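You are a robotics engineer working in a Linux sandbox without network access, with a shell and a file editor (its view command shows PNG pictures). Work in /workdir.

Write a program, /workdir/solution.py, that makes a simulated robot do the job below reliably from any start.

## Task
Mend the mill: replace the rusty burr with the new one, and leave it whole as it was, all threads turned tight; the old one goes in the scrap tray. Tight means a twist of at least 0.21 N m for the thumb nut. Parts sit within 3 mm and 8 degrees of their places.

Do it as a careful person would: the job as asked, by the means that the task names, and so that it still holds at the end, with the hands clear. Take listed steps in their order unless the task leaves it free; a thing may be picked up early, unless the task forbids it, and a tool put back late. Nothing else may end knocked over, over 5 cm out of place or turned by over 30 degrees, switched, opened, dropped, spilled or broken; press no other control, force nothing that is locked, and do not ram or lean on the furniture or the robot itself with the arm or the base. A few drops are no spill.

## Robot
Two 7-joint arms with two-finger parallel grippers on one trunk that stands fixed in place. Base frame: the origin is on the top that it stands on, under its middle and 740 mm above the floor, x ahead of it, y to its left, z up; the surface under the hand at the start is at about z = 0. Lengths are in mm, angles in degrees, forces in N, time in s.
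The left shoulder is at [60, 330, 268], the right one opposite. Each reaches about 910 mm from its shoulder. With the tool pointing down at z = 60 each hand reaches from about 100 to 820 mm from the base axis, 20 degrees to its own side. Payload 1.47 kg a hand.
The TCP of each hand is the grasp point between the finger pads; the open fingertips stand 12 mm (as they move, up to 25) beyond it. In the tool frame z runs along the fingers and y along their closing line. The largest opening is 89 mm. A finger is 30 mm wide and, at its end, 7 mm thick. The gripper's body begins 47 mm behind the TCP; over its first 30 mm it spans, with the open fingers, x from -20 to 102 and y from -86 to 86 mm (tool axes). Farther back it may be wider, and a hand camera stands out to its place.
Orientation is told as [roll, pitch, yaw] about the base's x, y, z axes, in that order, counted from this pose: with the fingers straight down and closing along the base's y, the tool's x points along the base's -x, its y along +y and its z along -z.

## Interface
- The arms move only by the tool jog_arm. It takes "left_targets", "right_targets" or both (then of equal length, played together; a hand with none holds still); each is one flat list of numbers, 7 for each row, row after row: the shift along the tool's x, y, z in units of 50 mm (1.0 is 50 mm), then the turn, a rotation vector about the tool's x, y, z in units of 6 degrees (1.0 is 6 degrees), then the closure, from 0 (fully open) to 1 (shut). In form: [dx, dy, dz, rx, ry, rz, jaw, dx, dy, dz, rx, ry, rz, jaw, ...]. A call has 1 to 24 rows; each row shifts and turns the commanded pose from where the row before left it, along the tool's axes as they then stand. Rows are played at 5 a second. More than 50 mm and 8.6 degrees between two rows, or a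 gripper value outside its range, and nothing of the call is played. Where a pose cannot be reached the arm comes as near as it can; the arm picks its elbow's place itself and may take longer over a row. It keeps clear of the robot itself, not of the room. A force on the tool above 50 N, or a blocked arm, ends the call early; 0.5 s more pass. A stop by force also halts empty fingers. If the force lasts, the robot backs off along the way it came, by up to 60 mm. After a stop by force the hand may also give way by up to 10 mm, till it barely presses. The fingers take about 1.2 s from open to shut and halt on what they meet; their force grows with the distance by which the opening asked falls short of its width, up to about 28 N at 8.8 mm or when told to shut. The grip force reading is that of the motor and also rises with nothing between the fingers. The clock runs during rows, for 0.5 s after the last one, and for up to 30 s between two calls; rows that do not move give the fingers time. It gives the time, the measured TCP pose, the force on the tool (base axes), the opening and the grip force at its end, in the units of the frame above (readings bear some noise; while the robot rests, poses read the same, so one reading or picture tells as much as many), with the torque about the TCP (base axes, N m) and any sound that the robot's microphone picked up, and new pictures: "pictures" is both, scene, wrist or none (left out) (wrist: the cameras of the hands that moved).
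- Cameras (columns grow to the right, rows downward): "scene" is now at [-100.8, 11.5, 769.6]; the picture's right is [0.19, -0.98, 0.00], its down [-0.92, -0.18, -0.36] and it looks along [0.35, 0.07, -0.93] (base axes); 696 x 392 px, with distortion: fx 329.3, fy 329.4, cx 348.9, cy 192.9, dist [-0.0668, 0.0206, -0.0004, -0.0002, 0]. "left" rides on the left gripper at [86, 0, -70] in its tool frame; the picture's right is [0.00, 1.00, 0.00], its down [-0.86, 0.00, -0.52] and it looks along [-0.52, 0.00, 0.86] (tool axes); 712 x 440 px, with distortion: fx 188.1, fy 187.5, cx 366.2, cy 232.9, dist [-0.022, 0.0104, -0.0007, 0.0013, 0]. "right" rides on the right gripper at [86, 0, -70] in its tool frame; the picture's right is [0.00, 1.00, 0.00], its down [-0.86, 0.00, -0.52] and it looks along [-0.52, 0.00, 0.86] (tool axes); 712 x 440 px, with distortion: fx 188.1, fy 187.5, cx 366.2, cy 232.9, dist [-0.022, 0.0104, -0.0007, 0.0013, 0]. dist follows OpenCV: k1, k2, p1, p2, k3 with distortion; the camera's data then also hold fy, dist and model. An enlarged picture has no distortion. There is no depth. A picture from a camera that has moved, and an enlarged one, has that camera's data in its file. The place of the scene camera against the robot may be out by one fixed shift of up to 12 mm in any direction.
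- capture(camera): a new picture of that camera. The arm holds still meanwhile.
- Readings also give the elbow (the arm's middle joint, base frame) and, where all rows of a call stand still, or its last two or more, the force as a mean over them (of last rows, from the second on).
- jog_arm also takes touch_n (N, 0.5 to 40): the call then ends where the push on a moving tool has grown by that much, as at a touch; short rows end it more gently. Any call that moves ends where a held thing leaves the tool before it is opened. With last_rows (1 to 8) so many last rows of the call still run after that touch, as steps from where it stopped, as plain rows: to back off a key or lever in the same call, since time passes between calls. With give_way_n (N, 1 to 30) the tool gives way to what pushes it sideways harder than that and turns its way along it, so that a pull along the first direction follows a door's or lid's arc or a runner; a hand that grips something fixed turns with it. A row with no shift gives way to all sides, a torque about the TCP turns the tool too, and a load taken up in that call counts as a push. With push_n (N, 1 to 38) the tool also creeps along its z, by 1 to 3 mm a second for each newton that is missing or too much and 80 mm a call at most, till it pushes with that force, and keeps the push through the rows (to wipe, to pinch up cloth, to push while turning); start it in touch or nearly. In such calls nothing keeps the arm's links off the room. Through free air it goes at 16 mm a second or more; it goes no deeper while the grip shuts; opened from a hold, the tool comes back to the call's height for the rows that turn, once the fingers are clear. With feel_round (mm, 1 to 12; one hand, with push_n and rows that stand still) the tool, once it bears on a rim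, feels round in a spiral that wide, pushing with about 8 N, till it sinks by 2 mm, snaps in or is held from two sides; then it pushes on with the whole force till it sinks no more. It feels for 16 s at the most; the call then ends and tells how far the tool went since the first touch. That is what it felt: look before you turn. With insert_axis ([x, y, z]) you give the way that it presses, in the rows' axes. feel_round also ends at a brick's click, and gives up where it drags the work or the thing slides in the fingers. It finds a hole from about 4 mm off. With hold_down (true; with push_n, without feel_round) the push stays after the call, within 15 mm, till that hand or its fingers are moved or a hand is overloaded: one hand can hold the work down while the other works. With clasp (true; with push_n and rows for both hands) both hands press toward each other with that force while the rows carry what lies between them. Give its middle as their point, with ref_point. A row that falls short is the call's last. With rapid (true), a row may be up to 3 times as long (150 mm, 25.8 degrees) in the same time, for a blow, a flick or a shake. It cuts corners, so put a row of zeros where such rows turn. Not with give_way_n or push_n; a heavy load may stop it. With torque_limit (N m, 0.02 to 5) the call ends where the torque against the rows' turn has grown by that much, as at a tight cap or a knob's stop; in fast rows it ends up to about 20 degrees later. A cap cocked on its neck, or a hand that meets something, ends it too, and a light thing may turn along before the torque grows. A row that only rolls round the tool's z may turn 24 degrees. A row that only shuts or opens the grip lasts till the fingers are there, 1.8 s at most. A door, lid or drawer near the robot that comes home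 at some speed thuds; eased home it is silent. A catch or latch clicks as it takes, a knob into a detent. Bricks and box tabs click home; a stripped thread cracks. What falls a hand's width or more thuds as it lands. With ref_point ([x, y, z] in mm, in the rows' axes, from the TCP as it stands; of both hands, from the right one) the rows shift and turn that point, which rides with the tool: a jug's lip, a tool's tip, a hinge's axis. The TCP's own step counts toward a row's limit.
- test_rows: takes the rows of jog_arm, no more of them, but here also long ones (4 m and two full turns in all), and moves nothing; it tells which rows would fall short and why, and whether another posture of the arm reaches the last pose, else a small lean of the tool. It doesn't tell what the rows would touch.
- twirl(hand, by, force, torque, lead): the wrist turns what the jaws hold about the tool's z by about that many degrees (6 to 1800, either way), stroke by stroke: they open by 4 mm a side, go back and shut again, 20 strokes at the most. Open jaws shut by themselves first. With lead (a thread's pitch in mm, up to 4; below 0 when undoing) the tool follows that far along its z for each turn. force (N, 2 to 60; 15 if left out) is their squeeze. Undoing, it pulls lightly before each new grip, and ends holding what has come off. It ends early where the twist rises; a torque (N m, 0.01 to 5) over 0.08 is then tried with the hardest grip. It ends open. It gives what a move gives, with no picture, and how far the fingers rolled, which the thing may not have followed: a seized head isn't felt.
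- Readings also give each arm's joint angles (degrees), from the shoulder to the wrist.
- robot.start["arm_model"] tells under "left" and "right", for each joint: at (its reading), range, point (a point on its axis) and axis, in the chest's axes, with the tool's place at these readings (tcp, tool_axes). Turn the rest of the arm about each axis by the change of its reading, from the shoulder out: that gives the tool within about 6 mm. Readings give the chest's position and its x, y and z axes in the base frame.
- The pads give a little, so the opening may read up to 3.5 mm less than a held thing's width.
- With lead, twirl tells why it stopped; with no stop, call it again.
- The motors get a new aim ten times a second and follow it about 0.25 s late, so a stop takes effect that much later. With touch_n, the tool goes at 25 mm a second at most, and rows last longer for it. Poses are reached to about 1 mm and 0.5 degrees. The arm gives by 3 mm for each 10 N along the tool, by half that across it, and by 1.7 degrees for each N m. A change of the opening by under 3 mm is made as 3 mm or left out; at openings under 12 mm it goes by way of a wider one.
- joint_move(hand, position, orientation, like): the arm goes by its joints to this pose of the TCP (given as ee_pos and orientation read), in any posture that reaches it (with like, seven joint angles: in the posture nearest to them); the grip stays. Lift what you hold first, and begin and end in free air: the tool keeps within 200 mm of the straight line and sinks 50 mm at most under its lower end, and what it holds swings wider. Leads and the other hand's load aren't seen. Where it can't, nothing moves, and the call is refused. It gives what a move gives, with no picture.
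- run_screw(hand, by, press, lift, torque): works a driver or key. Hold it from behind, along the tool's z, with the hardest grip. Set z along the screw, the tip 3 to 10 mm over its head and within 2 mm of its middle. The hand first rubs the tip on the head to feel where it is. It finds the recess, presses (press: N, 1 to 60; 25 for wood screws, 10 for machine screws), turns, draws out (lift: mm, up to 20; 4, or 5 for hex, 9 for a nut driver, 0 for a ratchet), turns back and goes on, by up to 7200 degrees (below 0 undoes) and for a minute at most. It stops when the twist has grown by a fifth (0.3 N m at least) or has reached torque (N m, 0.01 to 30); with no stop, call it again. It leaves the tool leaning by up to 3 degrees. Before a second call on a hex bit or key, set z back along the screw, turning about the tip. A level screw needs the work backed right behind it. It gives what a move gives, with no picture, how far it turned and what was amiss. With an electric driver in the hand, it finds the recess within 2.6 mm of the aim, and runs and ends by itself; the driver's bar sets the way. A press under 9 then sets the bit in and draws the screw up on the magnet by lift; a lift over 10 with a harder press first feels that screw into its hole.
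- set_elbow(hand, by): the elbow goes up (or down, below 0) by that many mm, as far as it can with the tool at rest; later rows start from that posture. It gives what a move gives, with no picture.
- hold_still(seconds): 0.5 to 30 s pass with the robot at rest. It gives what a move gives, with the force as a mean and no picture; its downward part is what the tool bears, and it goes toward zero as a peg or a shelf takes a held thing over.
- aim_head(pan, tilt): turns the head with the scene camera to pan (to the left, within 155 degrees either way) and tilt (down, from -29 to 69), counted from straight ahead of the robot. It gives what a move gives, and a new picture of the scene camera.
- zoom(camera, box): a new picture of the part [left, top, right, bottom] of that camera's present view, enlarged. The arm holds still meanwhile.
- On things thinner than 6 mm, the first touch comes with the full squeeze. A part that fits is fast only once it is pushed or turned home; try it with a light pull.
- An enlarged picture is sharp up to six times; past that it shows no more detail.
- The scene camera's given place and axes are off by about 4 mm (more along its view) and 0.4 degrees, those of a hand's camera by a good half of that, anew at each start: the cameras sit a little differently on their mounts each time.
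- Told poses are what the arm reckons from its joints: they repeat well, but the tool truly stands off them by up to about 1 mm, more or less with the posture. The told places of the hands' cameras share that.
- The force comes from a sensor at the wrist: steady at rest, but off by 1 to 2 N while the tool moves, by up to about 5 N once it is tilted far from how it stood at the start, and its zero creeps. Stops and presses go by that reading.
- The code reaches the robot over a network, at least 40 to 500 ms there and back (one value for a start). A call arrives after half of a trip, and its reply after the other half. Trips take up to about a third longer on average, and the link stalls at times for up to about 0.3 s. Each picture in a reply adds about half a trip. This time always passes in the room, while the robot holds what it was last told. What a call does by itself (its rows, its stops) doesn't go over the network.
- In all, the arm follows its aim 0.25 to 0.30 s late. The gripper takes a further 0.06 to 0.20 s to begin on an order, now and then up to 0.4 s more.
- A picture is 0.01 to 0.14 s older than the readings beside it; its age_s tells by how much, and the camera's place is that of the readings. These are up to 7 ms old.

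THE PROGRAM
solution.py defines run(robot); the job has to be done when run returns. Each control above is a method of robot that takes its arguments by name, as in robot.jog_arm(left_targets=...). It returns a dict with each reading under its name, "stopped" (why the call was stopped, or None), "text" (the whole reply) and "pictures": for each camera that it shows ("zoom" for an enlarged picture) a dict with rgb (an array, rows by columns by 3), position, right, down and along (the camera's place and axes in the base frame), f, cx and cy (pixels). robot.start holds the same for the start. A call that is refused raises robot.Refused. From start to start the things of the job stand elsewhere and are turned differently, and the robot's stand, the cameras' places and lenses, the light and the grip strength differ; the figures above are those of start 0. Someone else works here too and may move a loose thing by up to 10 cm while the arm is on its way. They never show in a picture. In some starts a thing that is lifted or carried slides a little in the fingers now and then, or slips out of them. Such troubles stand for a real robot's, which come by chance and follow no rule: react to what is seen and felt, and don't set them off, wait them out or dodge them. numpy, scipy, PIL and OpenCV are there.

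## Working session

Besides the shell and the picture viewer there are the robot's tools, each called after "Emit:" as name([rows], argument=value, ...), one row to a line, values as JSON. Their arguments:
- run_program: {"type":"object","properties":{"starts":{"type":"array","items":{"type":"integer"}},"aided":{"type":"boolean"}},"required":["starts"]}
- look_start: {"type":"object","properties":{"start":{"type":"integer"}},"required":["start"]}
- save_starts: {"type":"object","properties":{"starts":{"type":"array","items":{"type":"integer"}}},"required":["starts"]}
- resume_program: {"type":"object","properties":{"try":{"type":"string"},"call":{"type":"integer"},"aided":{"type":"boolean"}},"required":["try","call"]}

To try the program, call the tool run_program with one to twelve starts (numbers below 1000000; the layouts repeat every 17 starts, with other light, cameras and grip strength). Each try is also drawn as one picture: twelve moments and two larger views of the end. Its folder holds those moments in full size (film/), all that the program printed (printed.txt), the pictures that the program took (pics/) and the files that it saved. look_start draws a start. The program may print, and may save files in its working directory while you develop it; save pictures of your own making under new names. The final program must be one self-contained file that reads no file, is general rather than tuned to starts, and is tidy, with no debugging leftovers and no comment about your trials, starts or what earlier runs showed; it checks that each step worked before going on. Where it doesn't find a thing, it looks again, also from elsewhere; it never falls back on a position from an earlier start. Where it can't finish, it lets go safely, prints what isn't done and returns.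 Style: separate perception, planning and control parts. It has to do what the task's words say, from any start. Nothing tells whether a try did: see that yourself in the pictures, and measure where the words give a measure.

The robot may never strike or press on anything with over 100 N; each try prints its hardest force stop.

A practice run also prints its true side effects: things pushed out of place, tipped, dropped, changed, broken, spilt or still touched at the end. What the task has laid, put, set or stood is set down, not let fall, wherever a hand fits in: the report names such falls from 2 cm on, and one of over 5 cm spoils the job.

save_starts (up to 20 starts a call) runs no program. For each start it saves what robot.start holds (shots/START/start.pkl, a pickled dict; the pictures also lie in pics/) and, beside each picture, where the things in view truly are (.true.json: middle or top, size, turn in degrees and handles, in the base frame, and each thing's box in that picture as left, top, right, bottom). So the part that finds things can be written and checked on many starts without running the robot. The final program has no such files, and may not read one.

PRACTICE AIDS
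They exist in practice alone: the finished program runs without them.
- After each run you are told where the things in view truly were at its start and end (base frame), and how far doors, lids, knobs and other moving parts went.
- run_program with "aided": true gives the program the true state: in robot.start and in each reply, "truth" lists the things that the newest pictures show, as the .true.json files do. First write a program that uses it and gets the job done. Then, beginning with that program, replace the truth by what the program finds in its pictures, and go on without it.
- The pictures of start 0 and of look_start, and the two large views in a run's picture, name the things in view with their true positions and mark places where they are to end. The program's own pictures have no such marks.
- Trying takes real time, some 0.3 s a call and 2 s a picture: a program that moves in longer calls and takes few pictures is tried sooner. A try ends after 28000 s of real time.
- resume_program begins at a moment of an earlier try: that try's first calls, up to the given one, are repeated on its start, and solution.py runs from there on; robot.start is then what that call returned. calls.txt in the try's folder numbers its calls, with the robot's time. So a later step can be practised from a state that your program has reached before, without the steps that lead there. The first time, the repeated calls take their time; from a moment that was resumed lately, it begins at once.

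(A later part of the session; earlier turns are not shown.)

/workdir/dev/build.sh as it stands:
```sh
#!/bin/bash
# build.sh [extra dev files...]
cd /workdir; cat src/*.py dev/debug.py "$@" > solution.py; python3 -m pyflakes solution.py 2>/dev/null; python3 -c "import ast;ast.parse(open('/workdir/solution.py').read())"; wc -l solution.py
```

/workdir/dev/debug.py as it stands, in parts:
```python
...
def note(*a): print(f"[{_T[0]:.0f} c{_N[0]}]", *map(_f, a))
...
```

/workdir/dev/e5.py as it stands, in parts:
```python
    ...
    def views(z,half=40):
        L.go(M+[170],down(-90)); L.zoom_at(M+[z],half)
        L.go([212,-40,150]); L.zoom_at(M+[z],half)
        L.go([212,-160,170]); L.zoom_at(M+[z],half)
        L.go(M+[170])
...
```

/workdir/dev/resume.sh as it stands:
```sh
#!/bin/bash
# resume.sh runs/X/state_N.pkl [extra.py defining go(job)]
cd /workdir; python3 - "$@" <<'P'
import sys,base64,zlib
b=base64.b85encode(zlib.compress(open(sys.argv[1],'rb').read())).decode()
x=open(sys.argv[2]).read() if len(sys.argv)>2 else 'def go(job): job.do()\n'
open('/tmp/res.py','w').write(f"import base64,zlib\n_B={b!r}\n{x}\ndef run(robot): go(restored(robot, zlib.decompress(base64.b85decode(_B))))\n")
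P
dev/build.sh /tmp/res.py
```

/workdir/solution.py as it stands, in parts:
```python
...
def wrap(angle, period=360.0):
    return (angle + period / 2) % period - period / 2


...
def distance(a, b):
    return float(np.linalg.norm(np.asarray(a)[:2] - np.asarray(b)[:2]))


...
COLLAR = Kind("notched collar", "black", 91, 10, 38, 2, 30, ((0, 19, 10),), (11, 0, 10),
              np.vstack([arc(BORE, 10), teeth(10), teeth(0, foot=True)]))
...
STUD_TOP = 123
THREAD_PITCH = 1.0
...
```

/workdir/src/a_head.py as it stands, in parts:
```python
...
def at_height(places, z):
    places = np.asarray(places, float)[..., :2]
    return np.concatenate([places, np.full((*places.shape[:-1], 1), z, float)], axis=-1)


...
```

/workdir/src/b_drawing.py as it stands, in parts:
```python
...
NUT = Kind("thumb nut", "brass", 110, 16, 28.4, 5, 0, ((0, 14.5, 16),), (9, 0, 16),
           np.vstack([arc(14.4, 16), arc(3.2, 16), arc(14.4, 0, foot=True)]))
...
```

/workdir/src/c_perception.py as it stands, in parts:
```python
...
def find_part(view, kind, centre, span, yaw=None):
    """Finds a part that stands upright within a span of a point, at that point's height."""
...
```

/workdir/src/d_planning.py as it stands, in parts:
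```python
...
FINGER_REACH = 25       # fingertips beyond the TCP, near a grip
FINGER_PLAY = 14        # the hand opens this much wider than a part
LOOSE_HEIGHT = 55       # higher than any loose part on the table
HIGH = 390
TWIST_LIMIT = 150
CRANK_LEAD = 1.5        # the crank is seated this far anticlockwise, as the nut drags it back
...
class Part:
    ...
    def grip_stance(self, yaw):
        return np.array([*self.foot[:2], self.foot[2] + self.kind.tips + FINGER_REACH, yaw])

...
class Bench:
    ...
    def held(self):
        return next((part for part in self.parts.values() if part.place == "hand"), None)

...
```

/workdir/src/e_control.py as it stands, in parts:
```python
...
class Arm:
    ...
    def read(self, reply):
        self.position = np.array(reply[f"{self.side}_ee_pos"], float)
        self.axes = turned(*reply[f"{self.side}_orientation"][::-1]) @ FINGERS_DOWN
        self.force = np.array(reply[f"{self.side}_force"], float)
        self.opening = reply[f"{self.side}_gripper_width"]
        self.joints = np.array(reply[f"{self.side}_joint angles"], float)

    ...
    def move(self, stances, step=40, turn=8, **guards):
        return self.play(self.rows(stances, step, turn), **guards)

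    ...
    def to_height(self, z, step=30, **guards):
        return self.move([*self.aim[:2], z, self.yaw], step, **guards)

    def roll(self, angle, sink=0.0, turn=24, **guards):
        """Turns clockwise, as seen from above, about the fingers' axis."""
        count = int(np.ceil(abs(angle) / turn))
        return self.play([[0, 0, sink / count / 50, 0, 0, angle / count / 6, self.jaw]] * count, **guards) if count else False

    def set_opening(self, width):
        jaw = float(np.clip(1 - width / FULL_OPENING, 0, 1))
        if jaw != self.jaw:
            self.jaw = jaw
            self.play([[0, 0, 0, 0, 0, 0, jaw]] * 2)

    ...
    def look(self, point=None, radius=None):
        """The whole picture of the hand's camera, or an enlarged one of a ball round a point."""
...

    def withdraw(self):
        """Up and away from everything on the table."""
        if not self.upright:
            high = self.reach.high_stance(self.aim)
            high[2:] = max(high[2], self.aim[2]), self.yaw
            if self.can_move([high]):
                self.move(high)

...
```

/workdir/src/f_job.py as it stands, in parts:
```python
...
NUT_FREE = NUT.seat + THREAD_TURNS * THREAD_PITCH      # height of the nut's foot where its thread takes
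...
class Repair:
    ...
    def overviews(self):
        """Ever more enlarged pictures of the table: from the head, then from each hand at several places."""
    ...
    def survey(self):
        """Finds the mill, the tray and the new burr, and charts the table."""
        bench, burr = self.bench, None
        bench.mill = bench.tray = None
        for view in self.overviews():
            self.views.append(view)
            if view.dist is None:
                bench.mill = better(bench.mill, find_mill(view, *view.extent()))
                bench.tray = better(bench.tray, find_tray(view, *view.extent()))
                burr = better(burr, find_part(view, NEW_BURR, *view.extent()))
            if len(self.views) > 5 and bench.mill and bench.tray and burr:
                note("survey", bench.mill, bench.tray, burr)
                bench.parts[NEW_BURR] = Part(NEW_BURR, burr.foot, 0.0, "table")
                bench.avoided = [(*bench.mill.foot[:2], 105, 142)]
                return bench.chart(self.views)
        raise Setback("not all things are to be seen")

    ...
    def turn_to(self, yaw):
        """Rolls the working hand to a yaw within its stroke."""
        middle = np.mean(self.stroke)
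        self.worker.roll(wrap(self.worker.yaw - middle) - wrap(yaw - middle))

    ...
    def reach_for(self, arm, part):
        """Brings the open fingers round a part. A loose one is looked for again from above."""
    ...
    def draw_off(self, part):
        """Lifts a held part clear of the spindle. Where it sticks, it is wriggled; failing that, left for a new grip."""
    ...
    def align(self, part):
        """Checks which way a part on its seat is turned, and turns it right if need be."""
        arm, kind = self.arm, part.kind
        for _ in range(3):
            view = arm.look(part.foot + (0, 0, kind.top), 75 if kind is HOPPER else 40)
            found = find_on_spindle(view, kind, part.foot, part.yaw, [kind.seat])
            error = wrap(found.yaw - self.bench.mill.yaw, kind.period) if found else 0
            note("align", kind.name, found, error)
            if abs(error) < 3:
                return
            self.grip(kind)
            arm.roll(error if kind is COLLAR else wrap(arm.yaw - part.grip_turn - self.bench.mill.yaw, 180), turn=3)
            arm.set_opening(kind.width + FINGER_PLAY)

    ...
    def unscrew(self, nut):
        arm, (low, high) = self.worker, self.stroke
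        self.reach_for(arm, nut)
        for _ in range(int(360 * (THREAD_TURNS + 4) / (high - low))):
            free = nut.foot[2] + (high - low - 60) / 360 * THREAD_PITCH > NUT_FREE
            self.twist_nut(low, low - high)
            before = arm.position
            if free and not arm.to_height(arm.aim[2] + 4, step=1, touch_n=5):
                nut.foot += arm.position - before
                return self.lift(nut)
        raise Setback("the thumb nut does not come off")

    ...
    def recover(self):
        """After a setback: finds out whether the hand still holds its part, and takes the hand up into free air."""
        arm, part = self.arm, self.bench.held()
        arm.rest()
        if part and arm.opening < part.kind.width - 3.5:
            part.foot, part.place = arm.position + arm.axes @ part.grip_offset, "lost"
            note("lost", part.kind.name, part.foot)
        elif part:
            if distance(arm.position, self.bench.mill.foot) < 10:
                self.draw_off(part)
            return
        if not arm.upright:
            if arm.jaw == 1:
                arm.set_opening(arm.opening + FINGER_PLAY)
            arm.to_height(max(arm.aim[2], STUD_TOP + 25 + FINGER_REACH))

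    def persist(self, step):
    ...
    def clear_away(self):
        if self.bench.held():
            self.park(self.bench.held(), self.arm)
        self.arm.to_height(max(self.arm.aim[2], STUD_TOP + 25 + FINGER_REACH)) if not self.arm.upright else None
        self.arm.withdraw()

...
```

```bash
cd /workdir; python3 - <<'E'
p='/workdir/src/f_job.py'; s=open(p).read()
s=s.replace('''arm.roll(error if kind is COLLAR else wrap(arm.yaw - part.grip_turn - self.bench.mill.yaw, 180), turn=3)''','arm.roll(error, turn=3)')
s=s.replace("/ 360 * THREAD_PITCH > NUT_FREE","/ 360 * THREAD_PITCH >= NUT_FREE")
s=s.replace('''        elif part:
            if distance(arm.position, self.bench.mill.foot) < 10:
                self.draw_off(part)
            return
        if not arm.upright:
            if arm.jaw == 1:
                arm.set_opening(arm.opening + FINGER_PLAY)
            arm.to_height(max(arm.aim[2], STUD_TOP + 25 + FINGER_REACH))
''','''        if not self.bench.held():
            if arm.jaw == 1:
                arm.set_opening(arm.opening + FINGER_PLAY)
            arm.rise()
''')
s=s.replace('''        self.arm.to_height(max(self.arm.aim[2], STUD_TOP + 25 + FINGER_REACH)) if not self.arm.upright else None
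''','')
s=s.replace('''        for view in self.overviews():
            self.views.append(view)
''','''        for count, view in enumerate(self.overviews(), 1):
            self.views.append(view)
''').replace("if len(self.views) > 5 and","if count >= 3 and")
open(p,'w').write(s)
p='/workdir/src/e_control.py'; s=open(p).read()
s=s.replace('''    def withdraw(self):
        """Up and away from everything on the table."""
        if not self.upright:
''','''    def rise(self):
        if self.aim[2] < OVER_MILL:
            self.to_height(OVER_MILL)

    def withdraw(self):
        """Up and away from everything on the table."""
        if not self.upright:
            self.rise()
''')
open(p,'w').write(s)
p='/workdir/src/d_planning.py'; s=open(p).read()
s=s.replace("HIGH = 390\n","OVER_MILL = 175         # the TCP's height where the fingertips clear the whole mill\nHIGH = 390\n")
open(p,'w').write(s)
E
cat > dev/lint.py <<'E'
import ast,builtins,sys,symtable
src=open('/workdir/solution.py').read(); t=symtable.symtable(src,'s','exec')
top={s.get_name() for s in t.get_symbols() if s.is_assigned() or s.is_imported() or s.is_namespace()}
used=set()
def walk(x):
    for s in x.get_symbols():
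        n=s.get_name()
        if s.is_referenced() and (s.is_global() or x is t):
            used.add(n)
            if n not in top and not hasattr(builtins,n) and not n.startswith('__'): print('undefined',n,'in',x.get_name())
        if x.get_type()=='function' and s.is_local() and not s.is_referenced() and not s.is_parameter() and n!='_' and not any(n in c.get_frees() for c in x.get_children() if hasattr(c,'get_frees')): print('unused local',n,'in',x.get_name())
    for c in x.get_children(): walk(c)
walk(t); print('unused top:',sorted(n for n in top-used if not n.startswith('_')))
tree=ast.parse(src); attrs={n.attr for n in ast.walk(tree) if isinstance(n,ast.Attribute)}
print('unused methods:',[f.name for c in tree.body if isinstance(c,ast.ClassDef) for f in c.body if isinstance(f,ast.FunctionDef) and f.name not in attrs and not f.name.startswith('_')])
E
sed -i 's/python3 -m pyflakes solution.py 2>\/dev\/null;/python3 dev\/lint.py;/' dev/build.sh; dev/build.sh
```

```text
unused local weight in edge_directions
unused local image in likely_places
unused local line in nearest_edges
unused local free in find_on_spindle
unused local pitch in find_on_spindle
unused local bottom in hand_discs
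unused local azimuth in viewing_stances
unused local radius in viewing_stances
unused local seat in seating_stances
unused local axes in tray_stances
unused local mill in turn_crank
unused local heading in turn_crank
unused top: ['restored']
unused methods: []
1442 solution.py
```

Emit:
run_program(starts=[3,4,5,7], aided=true)

```text
start 3: the program ran to its end; ended at 955 s after 507 calls; force stops 0; side effects: none; picture: runs/028_start3/film.png
truly, at the start (base frame, mm): new burr middle [479.0, 273.0, 20.0], turned 60.0 degrees; brass hopper middle [150.0, 62.0, 68.0], turned -135.0 degrees; notched collar middle [150.0, 62.0, 96.0], turned -135.0 degrees; mill crank middle [118.0, 30.0, 121.0], turned -135.0 degrees; thumb nut middle [150.0, 62.0, 118.0], turned -135.0 degrees; rusty burr middle [150.0, 62.0, 46.0], turned -135.0 degrees; scrap tray top [279.0, 200.0, 4.0], turned -46.0 degrees; leaflet middle [524.0, 65.0, 133.0], turned -141.0 degrees; scrap tray middle [279.0, 200.0, 13.0], turned -46.0 degrees
truly, at the end (base frame, mm): new burr middle [150.0, 62.0, 46.0], turned -15.0 degrees; brass hopper middle [150.0, 62.0, 68.0], turned -135.0 degrees; notched collar middle [149.0, 62.0, 96.0], turned -136.0 degrees; mill crank middle [165.0, -156.0, 13.0], turned 3.0 degrees; thumb nut middle [160.0, -81.0, 8.0], turned -150.0 degrees; rusty burr middle [288.0, 188.0, 24.0], turned -91.0 degrees; scrap tray top [279.0, 200.0, 4.0], turned -46.0 degrees
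notched collar
[510 c306] spot notched collar ([259.73 -80.65   0.  ] [-0.85 -0.64  0.  ] -88.03 0.64)
[518 c311] between notched collar ([-0.26 -0.02  0.  ] -90.82 0.84)
[519 c313] between notched collar ([0.   0.94 0.  ] -90.03 0.85)
[519 c313] lift notched collar [ 0.05  0.27 27.3 ] -29.14
[531 c319] seat notched collar True [ 0.64 -0.   -0.2 ] [0.  0.7 0.7]
[532 c321] align notched collar Sighting(foot=array([149.68,  61.66,  91.56]), yaw=np.float64(-134.97662358687026), pitch=np.float64(0.0), support=0.5154185022026432) 0.08
[532 c321] == next: put on the crank
[546 c328] spot crank None
Setback: the crank is not where it was
[561 c336] spot crank None
[566 c340] spot crank None
[579 c345] spot crank None
[589 c351] spot crank None
[589 c352] spot crank ([ 135.54 -182.62    0.  ] [-0.08 -0.01  0.  ] -360.04 0.61)
[612 c358] spot crank ([ 120.61 -179.36    0.  ] [-14.94   3.26   0.  ] -360.58 0.60)
[623 c364] between crank None
Setback: the crank is not between the fingers
[628 c370] spot crank None
Setback: the crank is not where it was
[639 c376] spot crank None
[646 c379] spot crank None
[657 c383] spot crank None
[667 c389] spot crank None
[667 c390] spot crank ([ 135.41 -182.61    0.  ] [14.8  -3.25  0.  ] -359.46 0.61)
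[689 c395] spot crank None
Setback: the crank is not where it was
[704 c402] spot crank None
[707 c405] spot crank None
[719 c409] spot crank None
[728 c415] spot crank None
[728 c416] spot crank ([ 135.52 -182.58    0.  ] [0.11 0.03 0.  ] -359.95 0.61)
[752 c421] spot crank None
Setback: the crank is not where it was
[767 c428] spot crank None
[771 c431] spot crank None
[782 c435] spot crank None
[792 c441] spot crank None
[792 c442] spot crank ([ 135.5 -182.6    0. ] [-0.02 -0.01  0.  ] -360.00 0.58)
[814 c447] spot crank None
Setback: the crank is not where it was
[829 c454] spot crank None
[833 c457] spot crank None
[845 c461] spot crank None
[854 c467] spot crank None
[854 c468] spot crank ([ 135.53 -182.62    0.  ] [ 0.03 -0.03  0.  ] -359.96 0.59)
[877 c473] spot crank None
Setback: the crank is not where it was
[892 c480] spot crank None
[896 c483] spot crank None
[907 c487] spot crank None
[917 c493] spot crank None
[917 c494] spot crank ([ 135.55 -182.6     0.  ] [0.02 0.02 0.  ] -360.03 0.64)
[941 c499] spot crank ([ 120.61 -179.24    0.  ] [-14.94   3.37   0.  ] -360.57 0.66)
[951 c504] between crank None
Setback: the crank is not between the fingers
Not done: put on the crank; screw the thumb nut tight; check the tray

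start 4: the program ran to its end; ended at 820 s after 434 calls; force stops 0; side effects: none; picture: runs/028_start4/film.png
truly, at the start (base frame, mm): new burr middle [203.0, 129.0, 20.0], turned 59.0 degrees; brass bush middle [212.0, -200.0, 74.0], turned -90.0 degrees; brass hopper middle [212.0, -200.0, 68.0], turned -90.0 degrees; notched collar middle [212.0, -200.0, 96.0], turned -90.0 degrees; mill crank middle [212.0, -245.0, 121.0], turned -90.0 degrees; thumb nut middle [212.0, -200.0, 118.0], turned -90.0 degrees; rusty burr middle [212.0, -200.0, 46.0], turned -90.0 degrees; scrap tray top [165.0, -3.0, 4.0], turned -155.0 degrees; leaflet middle [513.0, -75.0, 133.0], turned -83.0 degrees
truly, at the end (base frame, mm): new burr middle [212.0, -200.0, 46.0], turned 0.0 degrees; brass bush middle [212.0, -200.0, 74.0], turned -84.0 degrees; brass hopper middle [212.0, -200.0, 68.0], turned -90.0 degrees; notched collar middle [212.0, -200.0, 96.0], turned -91.0 degrees; mill crank middle [211.0, -245.0, 121.0], turned -92.0 degrees; thumb nut middle [212.0, -200.0, 118.0], turned 110.0 degrees; rusty burr middle [175.0, 2.0, 24.0], turned -89.0 degrees; scrap tray top [165.0, -3.0, 4.0], turned -155.0 degrees; scrap tray middle [165.0, -3.0, 13.0], turned -155.0 degrees
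ween crank ([ 0.02 -0.12 -0.  ] -0.22 0.89)
[515 c276] lift crank [ 0.14 -0.15 27.7 ] 0.23
[528 c282] seat crank True [-0.15  0.09  1.1 ] [-0.8 -0.1 -1.5]
[529 c283] == next: screw the thumb nut tight
[537 c288] spot thumb nut ([ 320.85 -298.92    0.  ] [0.44 0.58 0.  ] -90.71 0.74)
[547 c293] between thumb nut ([0.01 0.13 0.  ] -90.71 0.79)
[550 c295] between thumb nut ([ 0.02 -0.2  -0.  ] -90.71 0.82)
[550 c295] lift thumb nut [-0.43 -0.69 30.3 ] 65.99
[567 c302] seat thumb nut True [0.12 0.45 4.9 ] [-0.8 -0.5 -0.4]
Setback: the thumb nut did not go down on its seat
[583 c310] set down thumb nut [320.79 -99.81  30.3  251.5 ] True 0.10
[588 c315] spot thumb nut ([320.93 -99.61   0.  ] [0.45 0.14 0.  ] 174.39 0.71)
[598 c320] between thumb nut ([0.48 0.42 0.  ] 174.39 0.79)
[600 c322] between thumb nut ([-0.08 -0.22 -0.  ] 174.39 0.81)
[600 c322] lift thumb nut [ 0.56  0.21 29.6 ] 65.99
[613 c328] seat thumb nut True [-0.02  0.38  3.9 ] [-0.8  0.5 -0.7]
Setback: the thumb nut did not go down on its seat
[629 c336] set down thumb nut [ 319.62 -100.46   29.6   251.5 ] True -0.10
[634 c341] spot thumb nut ([ 319.92 -100.09    0.  ] [-0.28 -0.61  0.  ] 174.39 0.73)
[644 c346] between thumb nut ([0.27 0.19 0.  ] 174.39 0.83)
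[646 c348] between thumb nut ([-0.02 -0.4  -0.  ] 174.39 0.82)
[646 c348] lift thumb nut [ 0.49  0.03 29.7 ] 65.99
[659 c354] seat thumb nut True [-0.33 -0.12 -0.1 ] [-0.6 -0.2  0. ]
[669 c360] twist 240.00 False 1920.00 28.80 [-4.6 -1.5  3.5]
[680 c365] twist 240.00 False 1680.00 28.80 [-2.7 -0.2  0.5]
[690 c370] twist 240.00 False 1440.00 28.80 [-3.3 -0.1  0.4]
[701 c375] twist 240.00 False 1200.00 28.80 [-4.4 -0.2  1.7]
[711 c380] twist 240.00 False 960.00 28.80 [-4.1 -0.3  1.2]
[722 c385] twist 240.00 False 720.00 28.80 [-4.3  0.   1.2]
[732 c390] twist 240.00 False 480.00 28.80 [-3.3  0.7  0.2]
[742 c395] twist 240.00 False 240.00 28.80 [-3.5  0.1  0.6]
[759 c401] twist 240.00 False 0.00 28.30 [-4.2  1.6 -0.9]
[769 c406] twist 23.23 True 0.00 28.30 [-0.6 -0.4 -0.3]
[782 c411] twist 60.00 False 0.00 27.90 [ 2.2 -0.6 -0.7]
[794 c416] twist 60.00 False 0.00 27.90 [-0.5 -0.1 -0.9]
[806 c426] fastened ((109.62 0.78) (109.51 0.81) (109.98 0.76)) -1.43
[806 c426] == next: check the tray
[816 c431] tray Sighting(foot=array([164.66,  -4.93,   0.  ]), yaw=24.77513885498047, pitch=0.0, support=np.float64(0.955452651977539))
[816 c432] spot rusty burr ([174.76   2.58   4.  ] [0.01 0.59 0.  ] 90.00 0.92)
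[816 c432] == next: end
The mill is mended.

start 5: the program ran to its end; ended at 959 s after 557 calls; force stops 0; side effects: none; picture: runs/028_start5/film.png
truly, at the start (base frame, mm): new burr middle [215.0, -94.0, 20.0], turned 111.0 degrees; brass bush middle [212.0, -250.0, 74.0], turned -90.0 degrees; brass hopper middle [212.0, -250.0, 68.0], turned -90.0 degrees; notched collar middle [212.0, -250.0, 96.0], turned -90.0 degrees; mill crank middle [212.0, -295.0, 121.0], turned -90.0 degrees; thumb nut middle [212.0, -250.0, 118.0], turned -90.0 degrees; rusty burr middle [212.0, -250.0, 46.0], turned -90.0 degrees; scrap tray top [115.0, 166.0, 4.0], turned -3.0 degrees; leaflet middle [504.0, -85.0, 133.0], turned -94.0 degrees; scrap tray middle [115.0, 166.0, 13.0], turned -3.0 degrees
truly, at the end (base frame, mm): new burr middle [211.0, -250.0, 46.0], turned 82.0 degrees; brass bush middle [211.0, -250.0, 74.0], turned -85.0 degrees; brass hopper middle [211.0, -250.0, 68.0], turned -89.0 degrees; notched collar middle [212.0, -250.0, 96.0], turned -92.0 degrees; mill crank middle [210.0, -295.0, 121.0], turned -92.0 degrees; thumb nut middle [212.0, -250.0, 118.0], turned 103.0 degrees; rusty burr middle [114.0, 166.0, 24.0], turned -59.0 degrees; scrap tray top [115.0, 166.0, 4.0], turned -3.0 degrees; scrap tray middle [115.0, 166.0, 13.0], turned -3.0 degrees
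t thumb nut True [-0.06 -0.2   5.5 ] [ 0.6 -0.1  0.3]
Setback: the thumb nut did not go down on its seat
[704 c407] set down thumb nut [ 279.52 -121.39   29.7   223.67] True 0.00
[708 c412] spot thumb nut ([ 279.25 -120.28    0.  ] [-0.14 -0.55  0.  ] 188.76 0.74)
[717 c417] between thumb nut ([ 0.41 -0.36  0.  ] 188.76 0.78)
[719 c419] between thumb nut ([ 0.01 -0.46  0.  ] 188.76 0.70)
[719 c419] lift thumb nut [ 0.4  -0.48 29.6 ] 52.76
[730 c425] seat thumb nut True [ 0.58 -0.49  5.1 ] [ 2.  -0.1  0. ]
Setback: the thumb nut did not go down on its seat
[744 c433] set down thumb nut [ 280.04 -120.62   29.6   223.67] True -0.00
[749 c438] spot thumb nut ([ 280.11 -120.77    0.  ] [ 0.13 -0.12  0.  ] 189.26 0.74)
[758 c443] between thumb nut ([ 0.51 -0.22  0.  ] 189.26 0.78)
[760 c445] between thumb nut ([-0.06 -0.15 -0.  ] 189.26 0.67)
[760 c445] lift thumb nut [-0.01 -0.56 30.4 ] 52.76
[771 c451] seat thumb nut True [ 0.86 -0.1   4.2 ] [ 1.2 -1.4 -0.7]
Setback: the thumb nut did not go down on its seat
[785 c459] set down thumb nut [ 280.39 -120.4    30.4   223.67] True -0.10
[789 c464] spot thumb nut ([ 278.94 -119.46    0.  ] [-0.89 -0.26  0.  ] 189.26 0.73)
[798 c469] between thumb nut ([ 0.4  -0.07  0.  ] 189.26 0.77)
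[800 c471] between thumb nut ([ 0.05 -0.61 -0.  ] 189.26 0.69)
[800 c471] lift thumb nut [ 0.32 -0.78 29.3 ] 52.76
[811 c477] seat thumb nut True [ 1.06 -0.68  1.9 ] [ 1.2 -0.8 -0.2]
[820 c483] twist 240.00 False 1920.00 28.10 [ 6.1 -8.9  2.4]
[829 c488] twist 240.00 False 1680.00 28.10 [ 8.3 -8.5  0.3]
[839 c493] twist 240.00 False 1440.00 28.10 [ 7.2 -7.6  0.5]
[849 c498] twist 240.00 False 1200.00 28.10 [ 5.8 -7.4  0.4]
[859 c503] twist 240.00 False 960.00 28.10 [ 5.  -7.8  1.7]
[868 c508] twist 240.00 False 720.00 28.10 [ 5.  -7.2  0.1]
[878 c513] twist 240.00 False 480.00 28.10 [ 7.9 -7.9  0. ]
[888 c518] twist 240.00 False 240.00 28.10 [ 7.5 -7.3  0.1]
[905 c524] twist 240.00 False 0.00 28.10 [ 8.9 -7.4  0.4]
[915 c529] twist 43.33 True 0.00 28.10 [ 0.8 -0.1  0.6]
[927 c534] twist 60.00 False 0.00 28.40 [0.6 3.2 0.1]
[938 c539] twist 60.00 False 0.00 28.40 [0.  4.2 0.4]
[949 c549] fastened ((109.99 0.74) (109.32 0.76) (110.47 0.64)) -2.09
[949 c549] == next: check the tray
[957 c554] tray Sighting(foot=array([116.9 , 164.11,   0.  ]), yaw=176.633544921875, pitch=0.0, support=np.float64(0.951296879695012))
[957 c555] spot rusty burr ([112.7  164.99   4.  ] [-0.26  0.91  0.  ] 59.90 0.90)
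[957 c555] == next: end
The mill is mended.

start 7: the program ran to its end; ended at 739 s after 428 calls; force stops 0; side effects: none; picture: runs/028_start7/film.png
truly, at the start (base frame, mm): new burr middle [222.0, -23.0, 20.0], turned -86.0 degrees; brass bush middle [262.0, -200.0, 74.0], turned -90.0 degrees; brass hopper middle [262.0, -200.0, 68.0], turned -90.0 degrees; notched collar middle [262.0, -200.0, 96.0], turned -90.0 degrees; mill crank middle [262.0, -245.0, 121.0], turned -90.0 degrees; thumb nut middle [262.0, -200.0, 118.0], turned -90.0 degrees; rusty burr middle [262.0, -200.0, 46.0], turned -90.0 degrees; scrap tray top [159.0, 150.0, 4.0], turned -92.0 degrees; leaflet middle [561.0, -136.0, 133.0], turned -108.0 degrees
truly, at the end (base frame, mm): new burr middle [262.0, -200.0, 46.0], turned -127.0 degrees; brass hopper middle [262.0, -201.0, 68.0], turned -92.0 degrees; notched collar middle [262.0, -200.0, 96.0], turned -90.0 degrees; mill crank middle [261.0, -245.0, 121.0], turned -92.0 degrees; thumb nut middle [262.0, -200.0, 118.0], turned 95.0 degrees; rusty burr middle [162.0, 157.0, 24.0], turned -23.0 degrees; scrap tray top [159.0, 150.0, 4.0], turned -92.0 degrees; scrap tray middle [159.0, 150.0, 13.0], turned -92.0 degrees
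 notched collar
[508 c293] spot notched collar ([320.05  20.09   0.  ] [-0.49 -0.24  0.  ] 90.23 0.64)
[516 c298] between notched collar ([-0.11  0.32  0.  ] 90.19 0.80)
[518 c300] between notched collar ([ 0.09  0.71 -0.  ] 90.00 0.85)
[518 c300] lift notched collar [ 1.04  0.8  26.79] -60.19
[528 c306] seat notched collar True [0.17 0.18 0.31] [-0.3 -0.2  0.9]
[529 c308] align notched collar Sighting(foot=array([ 263.03, -200.46,   90.57]), yaw=np.float64(-93.95650610940335), pitch=np.float64(0.0), support=0.8209606986899564) -4.07
[533 c312] align notched collar Sighting(foot=array([ 263.03, -200.46,   90.62]), yaw=np.float64(-89.80531639325116), pitch=np.float64(0.0), support=0.7816593886462883) 0.08
[533 c312] == next: put on the crank
[541 c317] spot crank ([ 281.12 -380.13    0.  ] [1.6  0.19 0.  ] 0.10 0.93)
[551 c322] between crank ([-0.54  0.58  0.  ] 0.04 0.86)
[554 c324] between crank ([-0.13  0.    0.  ] 0.01 0.87)
[554 c324] lift crank [-0.84  0.73 27.1 ] -0.05
[565 c330] seat crank True [0.62 0.64 0.1 ] [0.1 0.1 0.8]
[566 c331] == next: screw the thumb nut tight
[572 c336] spot thumb nut ([340.42 -80.79   0.  ] [ 0.59 -0.64  0.  ] 195.69 0.75)
[580 c341] between thumb nut ([ 0.15  0.13 -0.  ] 195.69 0.78)
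[582 c343] between thumb nut ([-0.03  0.29 -0.  ] 195.69 0.69)
[582 c343] lift thumb nut [ 1.16  0.72 30.09] 57.69
[594 c349] seat thumb nut True [0.07 0.79 0.91] [-0.2  0.6 -0.2]
[603 c355] twist 240.00 False 1920.00 28.00 [-2.2  6.8  0.7]
[612 c360] twist 240.00 False 1680.00 28.00 [-5.   9.5  1.7]
[622 c365] twist 240.00 False 1440.00 28.00 [-2.4  8.2  0.5]
[632 c370] twist 240.00 False 1200.00 28.00 [-5.   9.4  1.6]
[642 c375] twist 240.00 False 960.00 28.00 [-2.2  9.1  0.3]
[651 c380] twist 240.00 False 720.00 28.00 [-2.6  9.2  0.2]
[661 c385] twist 240.00 False 480.00 28.00 [-0.7  8.6  0.1]
[671 c390] twist 240.00 False 240.00 28.00 [-2.2  9.3  0.4]
[688 c396] twist 240.00 False 0.00 28.00 [-2.4 10.2  0.4]
[698 c401] twist 54.60 True 0.00 28.00 [-0.5  0.4  0.6]
[708 c406] twist 40.00 True 0.00 28.40 [-0.1  0.5  0.2]
[719 c411] twist 60.00 False 0.00 28.80 [-1.3  2.8  0.2]
[730 c421] fastened ((110.31 0.67) (110.09 0.77) (109.57 0.70)) -1.94
[730 c421] == next: check the tray
[737 c425] tray Sighting(foot=array([160.  , 149.53,   0.  ]), yaw=88.21009063720703, pitch=0.0, support=np.float64(1.0113813018798827))
[737 c426] spot rusty burr ([162.8  157.32   4.  ] [-0.59 -0.1   0.  ] 30.30 0.93)
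[737 c426] == next: end
The mill is mended.
```

```bash
cd /workdir; for s in 3 4 5 7; do echo "--- $s"; grep -nE "Setback|STOP|lost|mill (left|right)|seat |felt|align|survey|!!|sticks|REFUSED" runs/028_start$s/printed.txt | cut -c1-170 | head -32; done; grep -A8 "lost" runs/028_start7/printed.txt | cut -c1-150; grep -E "crank" runs/028_start3/printed.txt | head -5 | cut -c1-200
```

```text
--- 3
1:[12 c10] survey Sighting(foot=array([161.41,  60.35,   7.79]), yaw=np.float64(0.0), pitch=np.float64(0.0), support=0.9633333333333334) Sighting(foot=array([294.5, 199.5
3:[33 c29] mill left [149.68  61.66   0.  ] [-1.7   1.32  0.02] 0.30 224.94 (0.94 0.93 0.91 0.91) (-296.10 -146.10)
24:[197 c131]   STOP stopped in row 24 (left hand): the held thing left the tool; the commanded pose is now the measured one
25:Setback: stopped in row 24 (left hand): the held thing left the tool; the commanded pose is now the measured one
26:[199 c132] lost crank [241.4 -88.7 135.7]
53:[403 c245] seat new burr True [0.21 0.06 0.1 ] [ 0.   0.2 -1.6]
59:[432 c263] seat bush True [ 0.26  0.61 32.5 ] [-0.6  0.9 -0.1]
60:[441 c264]   STOP stopped in row 12 (left hand): it sank and bears again, or is held from two sides; the commanded pose is now the measured one
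61:Setback: stopped in row 12 (left hand): it sank and bears again, or is held from two sides; the commanded pose is now the measured one
62:[451 c271] seat bush True [-0.34  0.41  0.2 ] [-0.1  0.7  1. ]
68:[480 c289] seat hopper True [-0.07 -0.84 26.6 ] [ 0.1  0.1 -1.4]
69:[483 c290]   STOP stopped in row 12 (left hand): it sank and bears again, or is held from two sides; the commanded pose is now the measured one
70:Setback: stopped in row 12 (left hand): it sank and bears again, or is held from two sides; the commanded pose is now the measured one
71:[495 c297] seat hopper True [ 0.73 -0.14  0.1 ] [ 0.1  0.2 -1.4]
72:[496 c299] align hopper Sighting(foot=array([149.68,  61.66,  43.84]), yaw=np.float64(-135.71481812827932), pitch=np.float64(0.0), support=0.56) -0.66
78:[531 c319] seat notched collar True [ 0.64 -0.   -0.2 ] [0.  0.7 0.7]
79:[532 c321] align notched collar Sighting(foot=array([149.68,  61.66,  91.56]), yaw=np.float64(-134.97662358687026), pitch=np.float64(0.0), support=0.5154185022026432) 
82:Setback: the crank is not where it was
90:Setback: the crank is not between the fingers
92:Setback: the crank is not where it was
99:Setback: the crank is not where it was
106:Setback: the crank is not where it was
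113:Setback: the crank is not where it was
120:Setback: the crank is not where it was
128:Setback: the crank is not between the fingers
--- 4
1:[12 c9] survey Sighting(foot=array([ 225.02, -197.43,    6.1 ]), yaw=np.float64(0.0), pitch=np.float64(0.0), support=0.9433333333333334) Sighting(foot=array([180.04,  -
3:[36 c28] mill right [ 212.09 -199.56    0.  ] [0.58 0.74 1.5 ] 0.14 269.84 (0.96 0.96 0.94) (-264.17 -24.17)
41:[373 c197] seat new burr True [0.37 0.1  0.1 ] [ 0.1  0.4 -1.9]
47:[408 c216] seat bush True [0.33 0.05 0.2 ] [-0.7  0.   0.1]
53:[443 c234] seat hopper True [ 0.23  0.28 16.6 ] [-0.4  0.3 -2. ]
54:[448 c235]   STOP stopped in row 12 (right hand): it sank and bears again, or is held from two sides; the commanded pose is now the measured one
55:Setback: stopped in row 12 (right hand): it sank and bears again, or is held from two sides; the commanded pose is now the measured one
56:[462 c242] seat hopper True [-0.27  0.08  0.1 ] [-0.4  0.2 -2.1]
57:[463 c244] align hopper Sighting(foot=array([ 212.09, -199.56,   44.05]), yaw=np.float64(-90.1303060955923), pitch=np.float64(0.0), support=0.4026666666666667) 0.03
63:[493 c262] seat notched collar True [0.21 0.04 0.1 ] [-0.9  0.1  0.1]
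64:[494 c264] align notched collar Sighting(foot=array([ 212.09, -199.56,   90.62]), yaw=np.float64(-88.8528397807582), pitch=np.float64(0.0), support=0.7048458149779736)
70:[528 c282] seat crank True [-0.15  0.09  1.1 ] [-0.8 -0.1 -1.5]
76:[567 c302] seat thumb nut True [0.12 0.45 4.9 ] [-0.8 -0.5 -0.4]
77:Setback: the thumb nut did not go down on its seat
83:[613 c328] seat thumb nut True [-0.02  0.38  3.9 ] [-0.8  0.5 -0.7]
84:Setback: the thumb nut did not go down on its seat
90:[659 c354] seat thumb nut True [-0.33 -0.12 -0.1 ] [-0.6 -0.2  0. ]
--- 5
1:[12 c9] survey Sighting(foot=array([ 205.01, -234.17,   13.73]), yaw=np.float64(0.0), pitch=np.float64(0.0), support=0.9566666666666667) Sighting(foot=array([130.05, 18
3:[30 c28] mill right [ 210.91 -250.45    0.  ] [ 3.15  0.26 -3.79] 0.50 270.17 (0.93 0.93 0.92 0.91) (-277.07 -37.07)
38:[325 c190] seat new burr True [-0.35  0.44  0.  ] [ 0.9 -0.3 -0.6]
44:[357 c209] seat bush True [ 0.28 -0.38 -0.2 ] [ 0.2 -0.4  0.5]
50:[389 c228] seat hopper True [ 1.08 -0.77  3.8 ] [ 1.6 -0.6 -1.8]
51:[395 c229]   STOP stopped in row 12 (right hand): it sank and bears again, or is held from two sides; the commanded pose is now the measured one
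52:Setback: stopped in row 12 (right hand): it sank and bears again, or is held from two sides; the commanded pose is now the measured one
53:[406 c236] seat hopper True [ 0.78 -0.27  3.4 ] [ 4.9 -0.3 -3.1]
54:[411 c237]   STOP stopped in row 12 (right hand): it sank and bears again, or is held from two sides; the commanded pose is now the measured one
55:Setback: stopped in row 12 (right hand): it sank and bears again, or is held from two sides; the commanded pose is now the measured one
56:[423 c244] seat hopper True [0.88 0.03 2.9 ] [ 1.5 -0.1 -1.9]
57:[430 c245]   STOP stopped in row 12 (right hand): it sank and bears again, or is held from two sides; the commanded pose is now the measured one
58:Setback: stopped in row 12 (right hand): it sank and bears again, or is held from two sides; the commanded pose is now the measured one
59:[441 c252] seat hopper True [0.98 0.23 1.7 ] [ 1.3  0.  -2. ]
60:[443 c254] align hopper Sighting(foot=array([ 210.91, -250.45,   44.2 ]), yaw=np.float64(-94.45213720875776), pitch=np.float64(0.0), support=0.44266666666666665) -4.62
61:[447 c258] align hopper Sighting(foot=array([ 210.91, -250.45,   43.88]), yaw=np.float64(-89.67779039750698), pitch=np.float64(0.0), support=0.5786666666666667) 0.16
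67:[477 c276] seat notched collar True [ 0.36  0.19 -0.2 ] [ 0.5 -0.4  0.4]
68:[478 c278] align notched collar Sighting(foot=array([ 210.91, -250.45,   90.97]), yaw=np.float64(-89.53923124554385), pitch=np.float64(0.0), support=0.5859030837004405
74:[509 c296] seat crank True [ 1.23 -0.5   6.3 ] [ 0.8 -0.3 -0.9]
75:[511 c297]   STOP stopped in row 10 (right hand): it sank and bears again, or is held from two sides; the commanded pose is now the measured one
76:Setback: stopped in row 10 (right hand): it sank and bears again, or is held from two sides; the commanded pose is now the measured one
77:[519 c304] seat crank True [ 0.83 -0.4   6.7 ] [ 1.4 -1.2  0.1]
78:[525 c305]   STOP stopped in row 12 (right hand): it sank and bears again, or is held from two sides; the commanded pose is now the measured one
79:Setback: stopped in row 12 (right hand): it sank and bears again, or is held from two sides; the commanded pose is now the measured one
80:[533 c312] seat crank True [ 0.73 -0.2   7.3 ] [ 0.4 -0.1 -1.1]
81:[538 c313]   STOP stopped in row 12 (right hand): it sank and bears again, or is held from two sides; the commanded pose is now the measured one
82:Setback: stopped in row 12 (right hand): it sank and bears again, or is held from two sides; the commanded pose is now the measured one
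83:[546 c320] seat crank True [ 0.93 -0.4   7.3 ] [ 2.2 -0.3  0. ]
84:[552 c321]   STOP stopped in row 12 (right hand): it sank and bears again, or is held from two sides; the commanded pose is now the measured one
85:Setback: stopped in row 12 (right hand): it sank and bears again, or is held from two sides; the commanded pose is now the measured one
86:[560 c328] seat crank True [ 1.03 -0.2   6.6 ] [ 1.5 -1.  -0.3]
87:[565 c329]   STOP stopped in row 12 (right hand): it sank and bears again, or is held from two sides; the commanded pose is now the measured one
--- 7
1:[12 c9] survey Sighting(foot=array([ 261.26, -201.66,   -3.27]), yaw=np.float64(0.0), pitch=np.float64(0.0), support=0.96) Sighting(foot=array([160.48, 149.98,   0.  ])
3:[30 c28] mill right [ 263.03 -200.46    0.  ] [ 1.34  0.6  -1.78] 0.17 270.11 (0.90 0.93 0.95) (-272.20 -32.20)
28:[249 c147]   !! (heard: thud)
29:[249 c147]   STOP stopped in row 7 (right hand): the held thing left the tool; the commanded pose is now the measured one
30:Setback: stopped in row 7 (right hand): the held thing left the tool; the commanded pose is now the measured one
31:[250 c148] lost bush [ 140.59 -119.65  134.9 ]
42:[318 c191] seat new burr True [0.88 0.25 0.9 ] [-0.3  0.1 -1.6]
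48:[346 c210] seat bush True [0.52 0.46 0.1 ] [-0.5 -0.3  0.4]
54:[380 c229] seat hopper True [0.16 0.73 7.7 ] [ 0.4  1.3 -2. ]
55:[385 c230]   STOP stopped in row 12 (right hand): it sank and bears again, or is held from two sides; the commanded pose is now the measured one
56:Setback: stopped in row 12 (right hand): it sank and bears again, or is held from two sides; the commanded pose is now the measured one
57:[396 c237] seat hopper True [-0.04  0.93  6.8 ] [-0.3  0.8 -1.6]
58:[401 c238]   STOP stopped in row 12 (right hand): it sank and bears again, or is held from two sides; the commanded pose is now the measured one
59:Setback: stopped in row 12 (right hand): it sank and bears again, or is held from two sides; the commanded pose is now the measured one
60:[412 c245] seat hopper True [0.06 0.93 6.5 ] [-0.2  0.6 -1.5]
61:[417 c246]   STOP stopped in row 12 (right hand): it sank and bears again, or is held from two sides; the commanded pose is now the measured one
62:Setback: stopped in row 12 (right hand): it sank and bears again, or is held from two sides; the commanded pose is now the measured one
63:[428 c253] seat hopper True [0.06 0.93 6.  ] [-0.5  0.3 -1.5]
64:[433 c254]   STOP stopped in row 12 (right hand): it sank and bears again, or is held from two sides; the commanded pose is now the measured one
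65:Setback: stopped in row 12 (right hand): it sank and bears again, or is held from two sides; the commanded pose is now the measured one
66:[442 c260] seat hopper True [ 0.16  1.03 14.3 ] [-0.4  0.2 -1.7]
67:[449 c261]   STOP stopped in row 12 (right hand): it sank and bears again, or is held from two sides; the commanded pose is now the measured one
68:Setback: stopped in row 12 (right hand): it sank and bears again, or is held from two sides; the commanded pose is now the measured one
69:[458 c267] seat hopper True [ 0.36  0.33 22.7 ] [ 0.   0.  -1.4]
70:[466 c268]   STOP stopped in row 12 (right hand): it sank and bears again, or is held from two sides; the commanded pose is now the measured one
71:Setback: stopped in row 12 (right hand): it sank and bears again, or is held from two sides; the commanded pose is now the measured one
72:[476 c274] seat hopper True [-0.14  0.93 13.3 ] [-0.4  0.2 -1.6]
73:[482 c275]   STOP stopped in row 12 (right hand): it sank and bears again, or is held from two sides; the commanded pose is now the measured one
74:Setback: stopped in row 12 (right hand): it sank and bears again, or is held from two sides; the commanded pose is now the measured one
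75:[493 c282] seat hopper True [-0.14  0.83  1.7 ] [ 0.4  5.  -2.6]
76:[495 c284] align hopper Sighting(foot=array([ 263.03, -200.46,   44.01]), yaw=np.float64(-96.63625676120965), pitch=np.float64(0.0), support=0.6826666666666666) -6.75
77:[500 c288] align hopper Sighting(foot=array([ 263.03, -200.46,   44.5 ]), yaw=np.float64(-91.47269462223791), pitch=np.float64(0.0), support=0.5493333333333333) -1.59
[250 c148] lost bush [ 140.59 -119.65  134.9 ]
[258 c155] spot bush ([ 150.85 -148.57    0.  ] [  10.26  -28.92 -134.9 ] -270.11 0.95)
[258 c155] == next: put the rusty burr in the tray
[270 c161] lift rusty burr [-0.77  0.39 54.7 ] -60.00
[282 c167] tray Sighting(foot=array([163.25, 156.46,   0.  ]), yaw=84.80557250976562, pitch=0.0, support=np.float64(0.9304289010854868))
[290 c173] set down rusty burr [162.86 157.23  58.7  270.  ] True 0.60
[291 c174] == next: put on the new burr
[296 c178] spot new burr ([223.35 -23.04   0.  ] [1.1  0.85 0.  ] 0.00 1.00)
[303 c183] between new burr ([-0.37  0.29  0.  ] 0.00 0.98)
[176 c119] == next: take off the crank
[188 c126] lift crank [-0.16 -0.34 27.  ] 0.00
[199 c132] lost crank [241.4 -88.7 135.7]
[205 c139] spot crank None
[211 c142] spot crank None
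```

View /workdir/runs/028_start3/film.png

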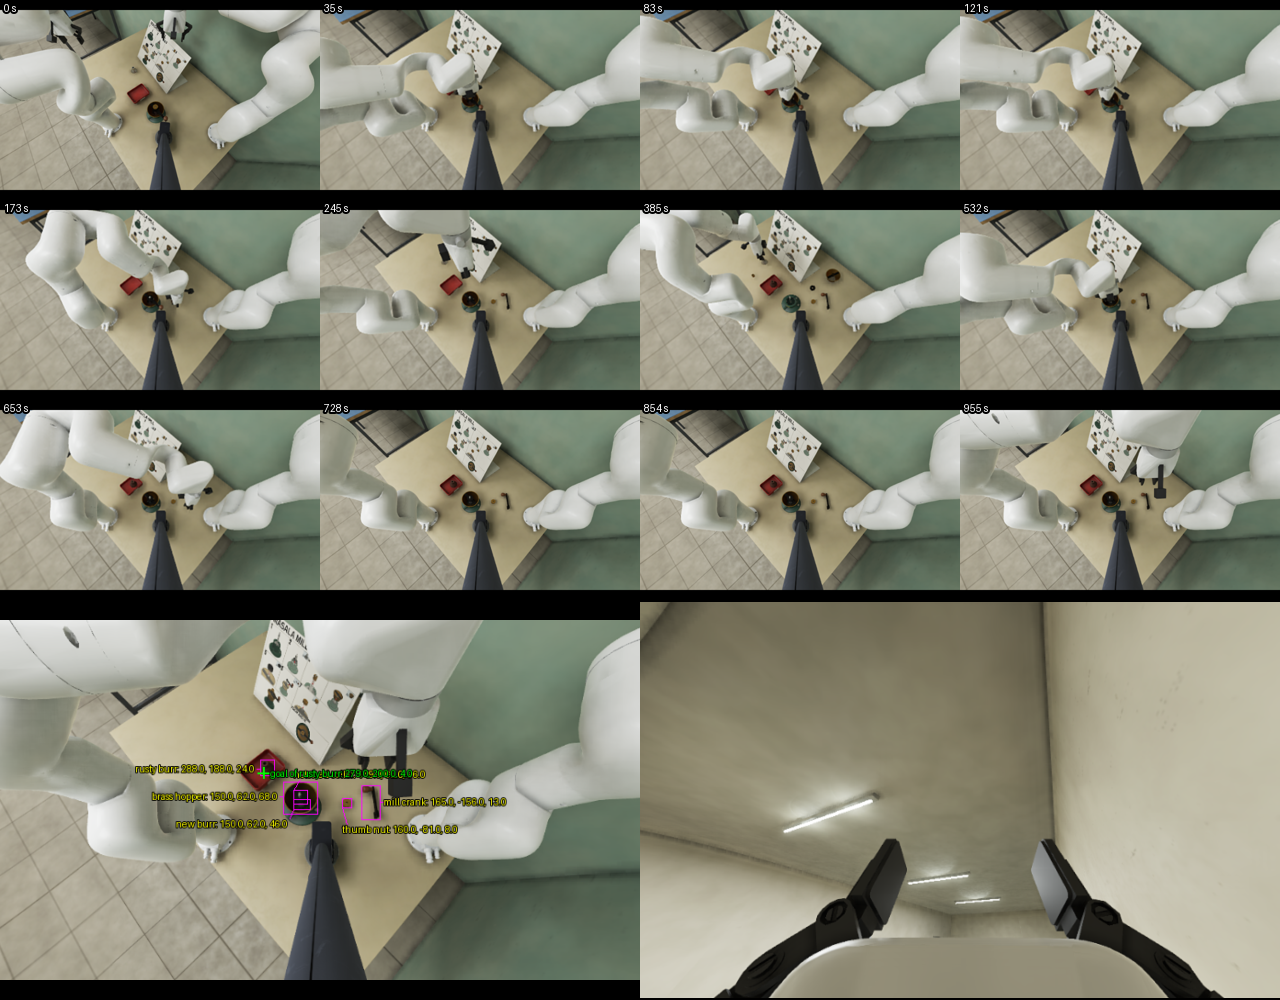

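```bash
cd /workdir; ls runs/028_start7/*.pkl runs/028_start5/*.pkl | tr '\n' ' '; grep twist runs/028_start7/printed.txt | head -4;  grep twist runs/028_start5/printed.txt | head -4
cat > dev/g1.py <<'E'
def go(job):
    arm, nut, ax = job.worker, job.bench.parts[NUT], job.bench.mill.foot
    job.reach_for(arm, nut)
    for dz in (0,):
      for yaw in np.arange(job.stroke[0], job.stroke[1] + 1, 30):
        arm.set_opening(38); job.turn_to(yaw); arm.move(nut.grip_stance(arm.yaw))
        r = job.robot.hold_still(seconds=0.6); arm.read(r)
        p0, f0, tilt = arm.position - ax, arm.force, r[arm.side + "_orientation"][:2]
        v = arm.look(at_height(ax, 120), 40); s = find_part(v, NUT, nut.foot, 6)
        arm.set_opening(0); r = job.robot.hold_still(seconds=0.6); arm.read(r)
        v = arm.look(at_height(ax, 120), 40); s2 = find_part(v, NUT, nut.foot, 6)
        T = lambda x: (arm.axes.T @ x)[:2]
        note(yaw, tilt, "before", T(p0), "after", T(arm.position - ax), "F", T(arm.force - f0), arm.opening, "cam", s and T(s.foot - ax), s2 and T(s2.foot - ax))
E
dev/resume.sh runs/028_start7/state_28.pkl dev/g1.py >/dev/null
```

```text
runs/028_start5/state_108.pkl runs/028_start5/state_123.pkl runs/028_start5/state_138.pkl runs/028_start5/state_153.pkl runs/028_start5/state_173.pkl runs/028_start5/state_191.pkl runs/028_start5/state_210.pkl runs/028_start5/state_258.pkl runs/028_start5/state_278.pkl runs/028_start5/state_28.pkl runs/028_start5/state_354.pkl runs/028_start5/state_549.pkl runs/028_start5/state_555.pkl runs/028_start5/state_9.pkl runs/028_start5/state_93.pkl runs/028_start7/state_106.pkl runs/028_start7/state_121.pkl runs/028_start7/state_136.pkl runs/028_start7/state_155.pkl runs/028_start7/state_174.pkl runs/028_start7/state_192.pkl runs/028_start7/state_211.pkl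 runs/028_start7/state_28.pkl runs/028_start7/state_288.pkl runs/028_start7/state_312.pkl runs/028_start7/state_331.pkl runs/028_start7/state_421.pkl runs/028_start7/state_426.pkl runs/028_start7/state_9.pkl runs/028_start7/state_91.pkl [46 c37] twist -240.00 False 240.00 28.80 [-2.8  4.4  0.2]
[55 c42] twist -240.00 False 480.00 28.80 [-4.6  7.3  1.7]
[64 c47] twist -240.00 False 720.00 28.80 [-4.1  7.3  0.3]
[74 c52] twist -240.00 False 960.00 28.80 [-3.7  3.4  0.2]
[46 c37] twist -240.00 False 240.00 28.80 [ 3.2 -0.3  0.2]
[55 c42] twist -240.00 False 480.00 28.80 [3.3 1.8 0.1]
[64 c47] twist -240.00 False 720.00 28.40 [2.8 1.  0.4]
[73 c52] twist -240.00 False 960.00 28.40 [ 2.5 -0.2  0. ]
```

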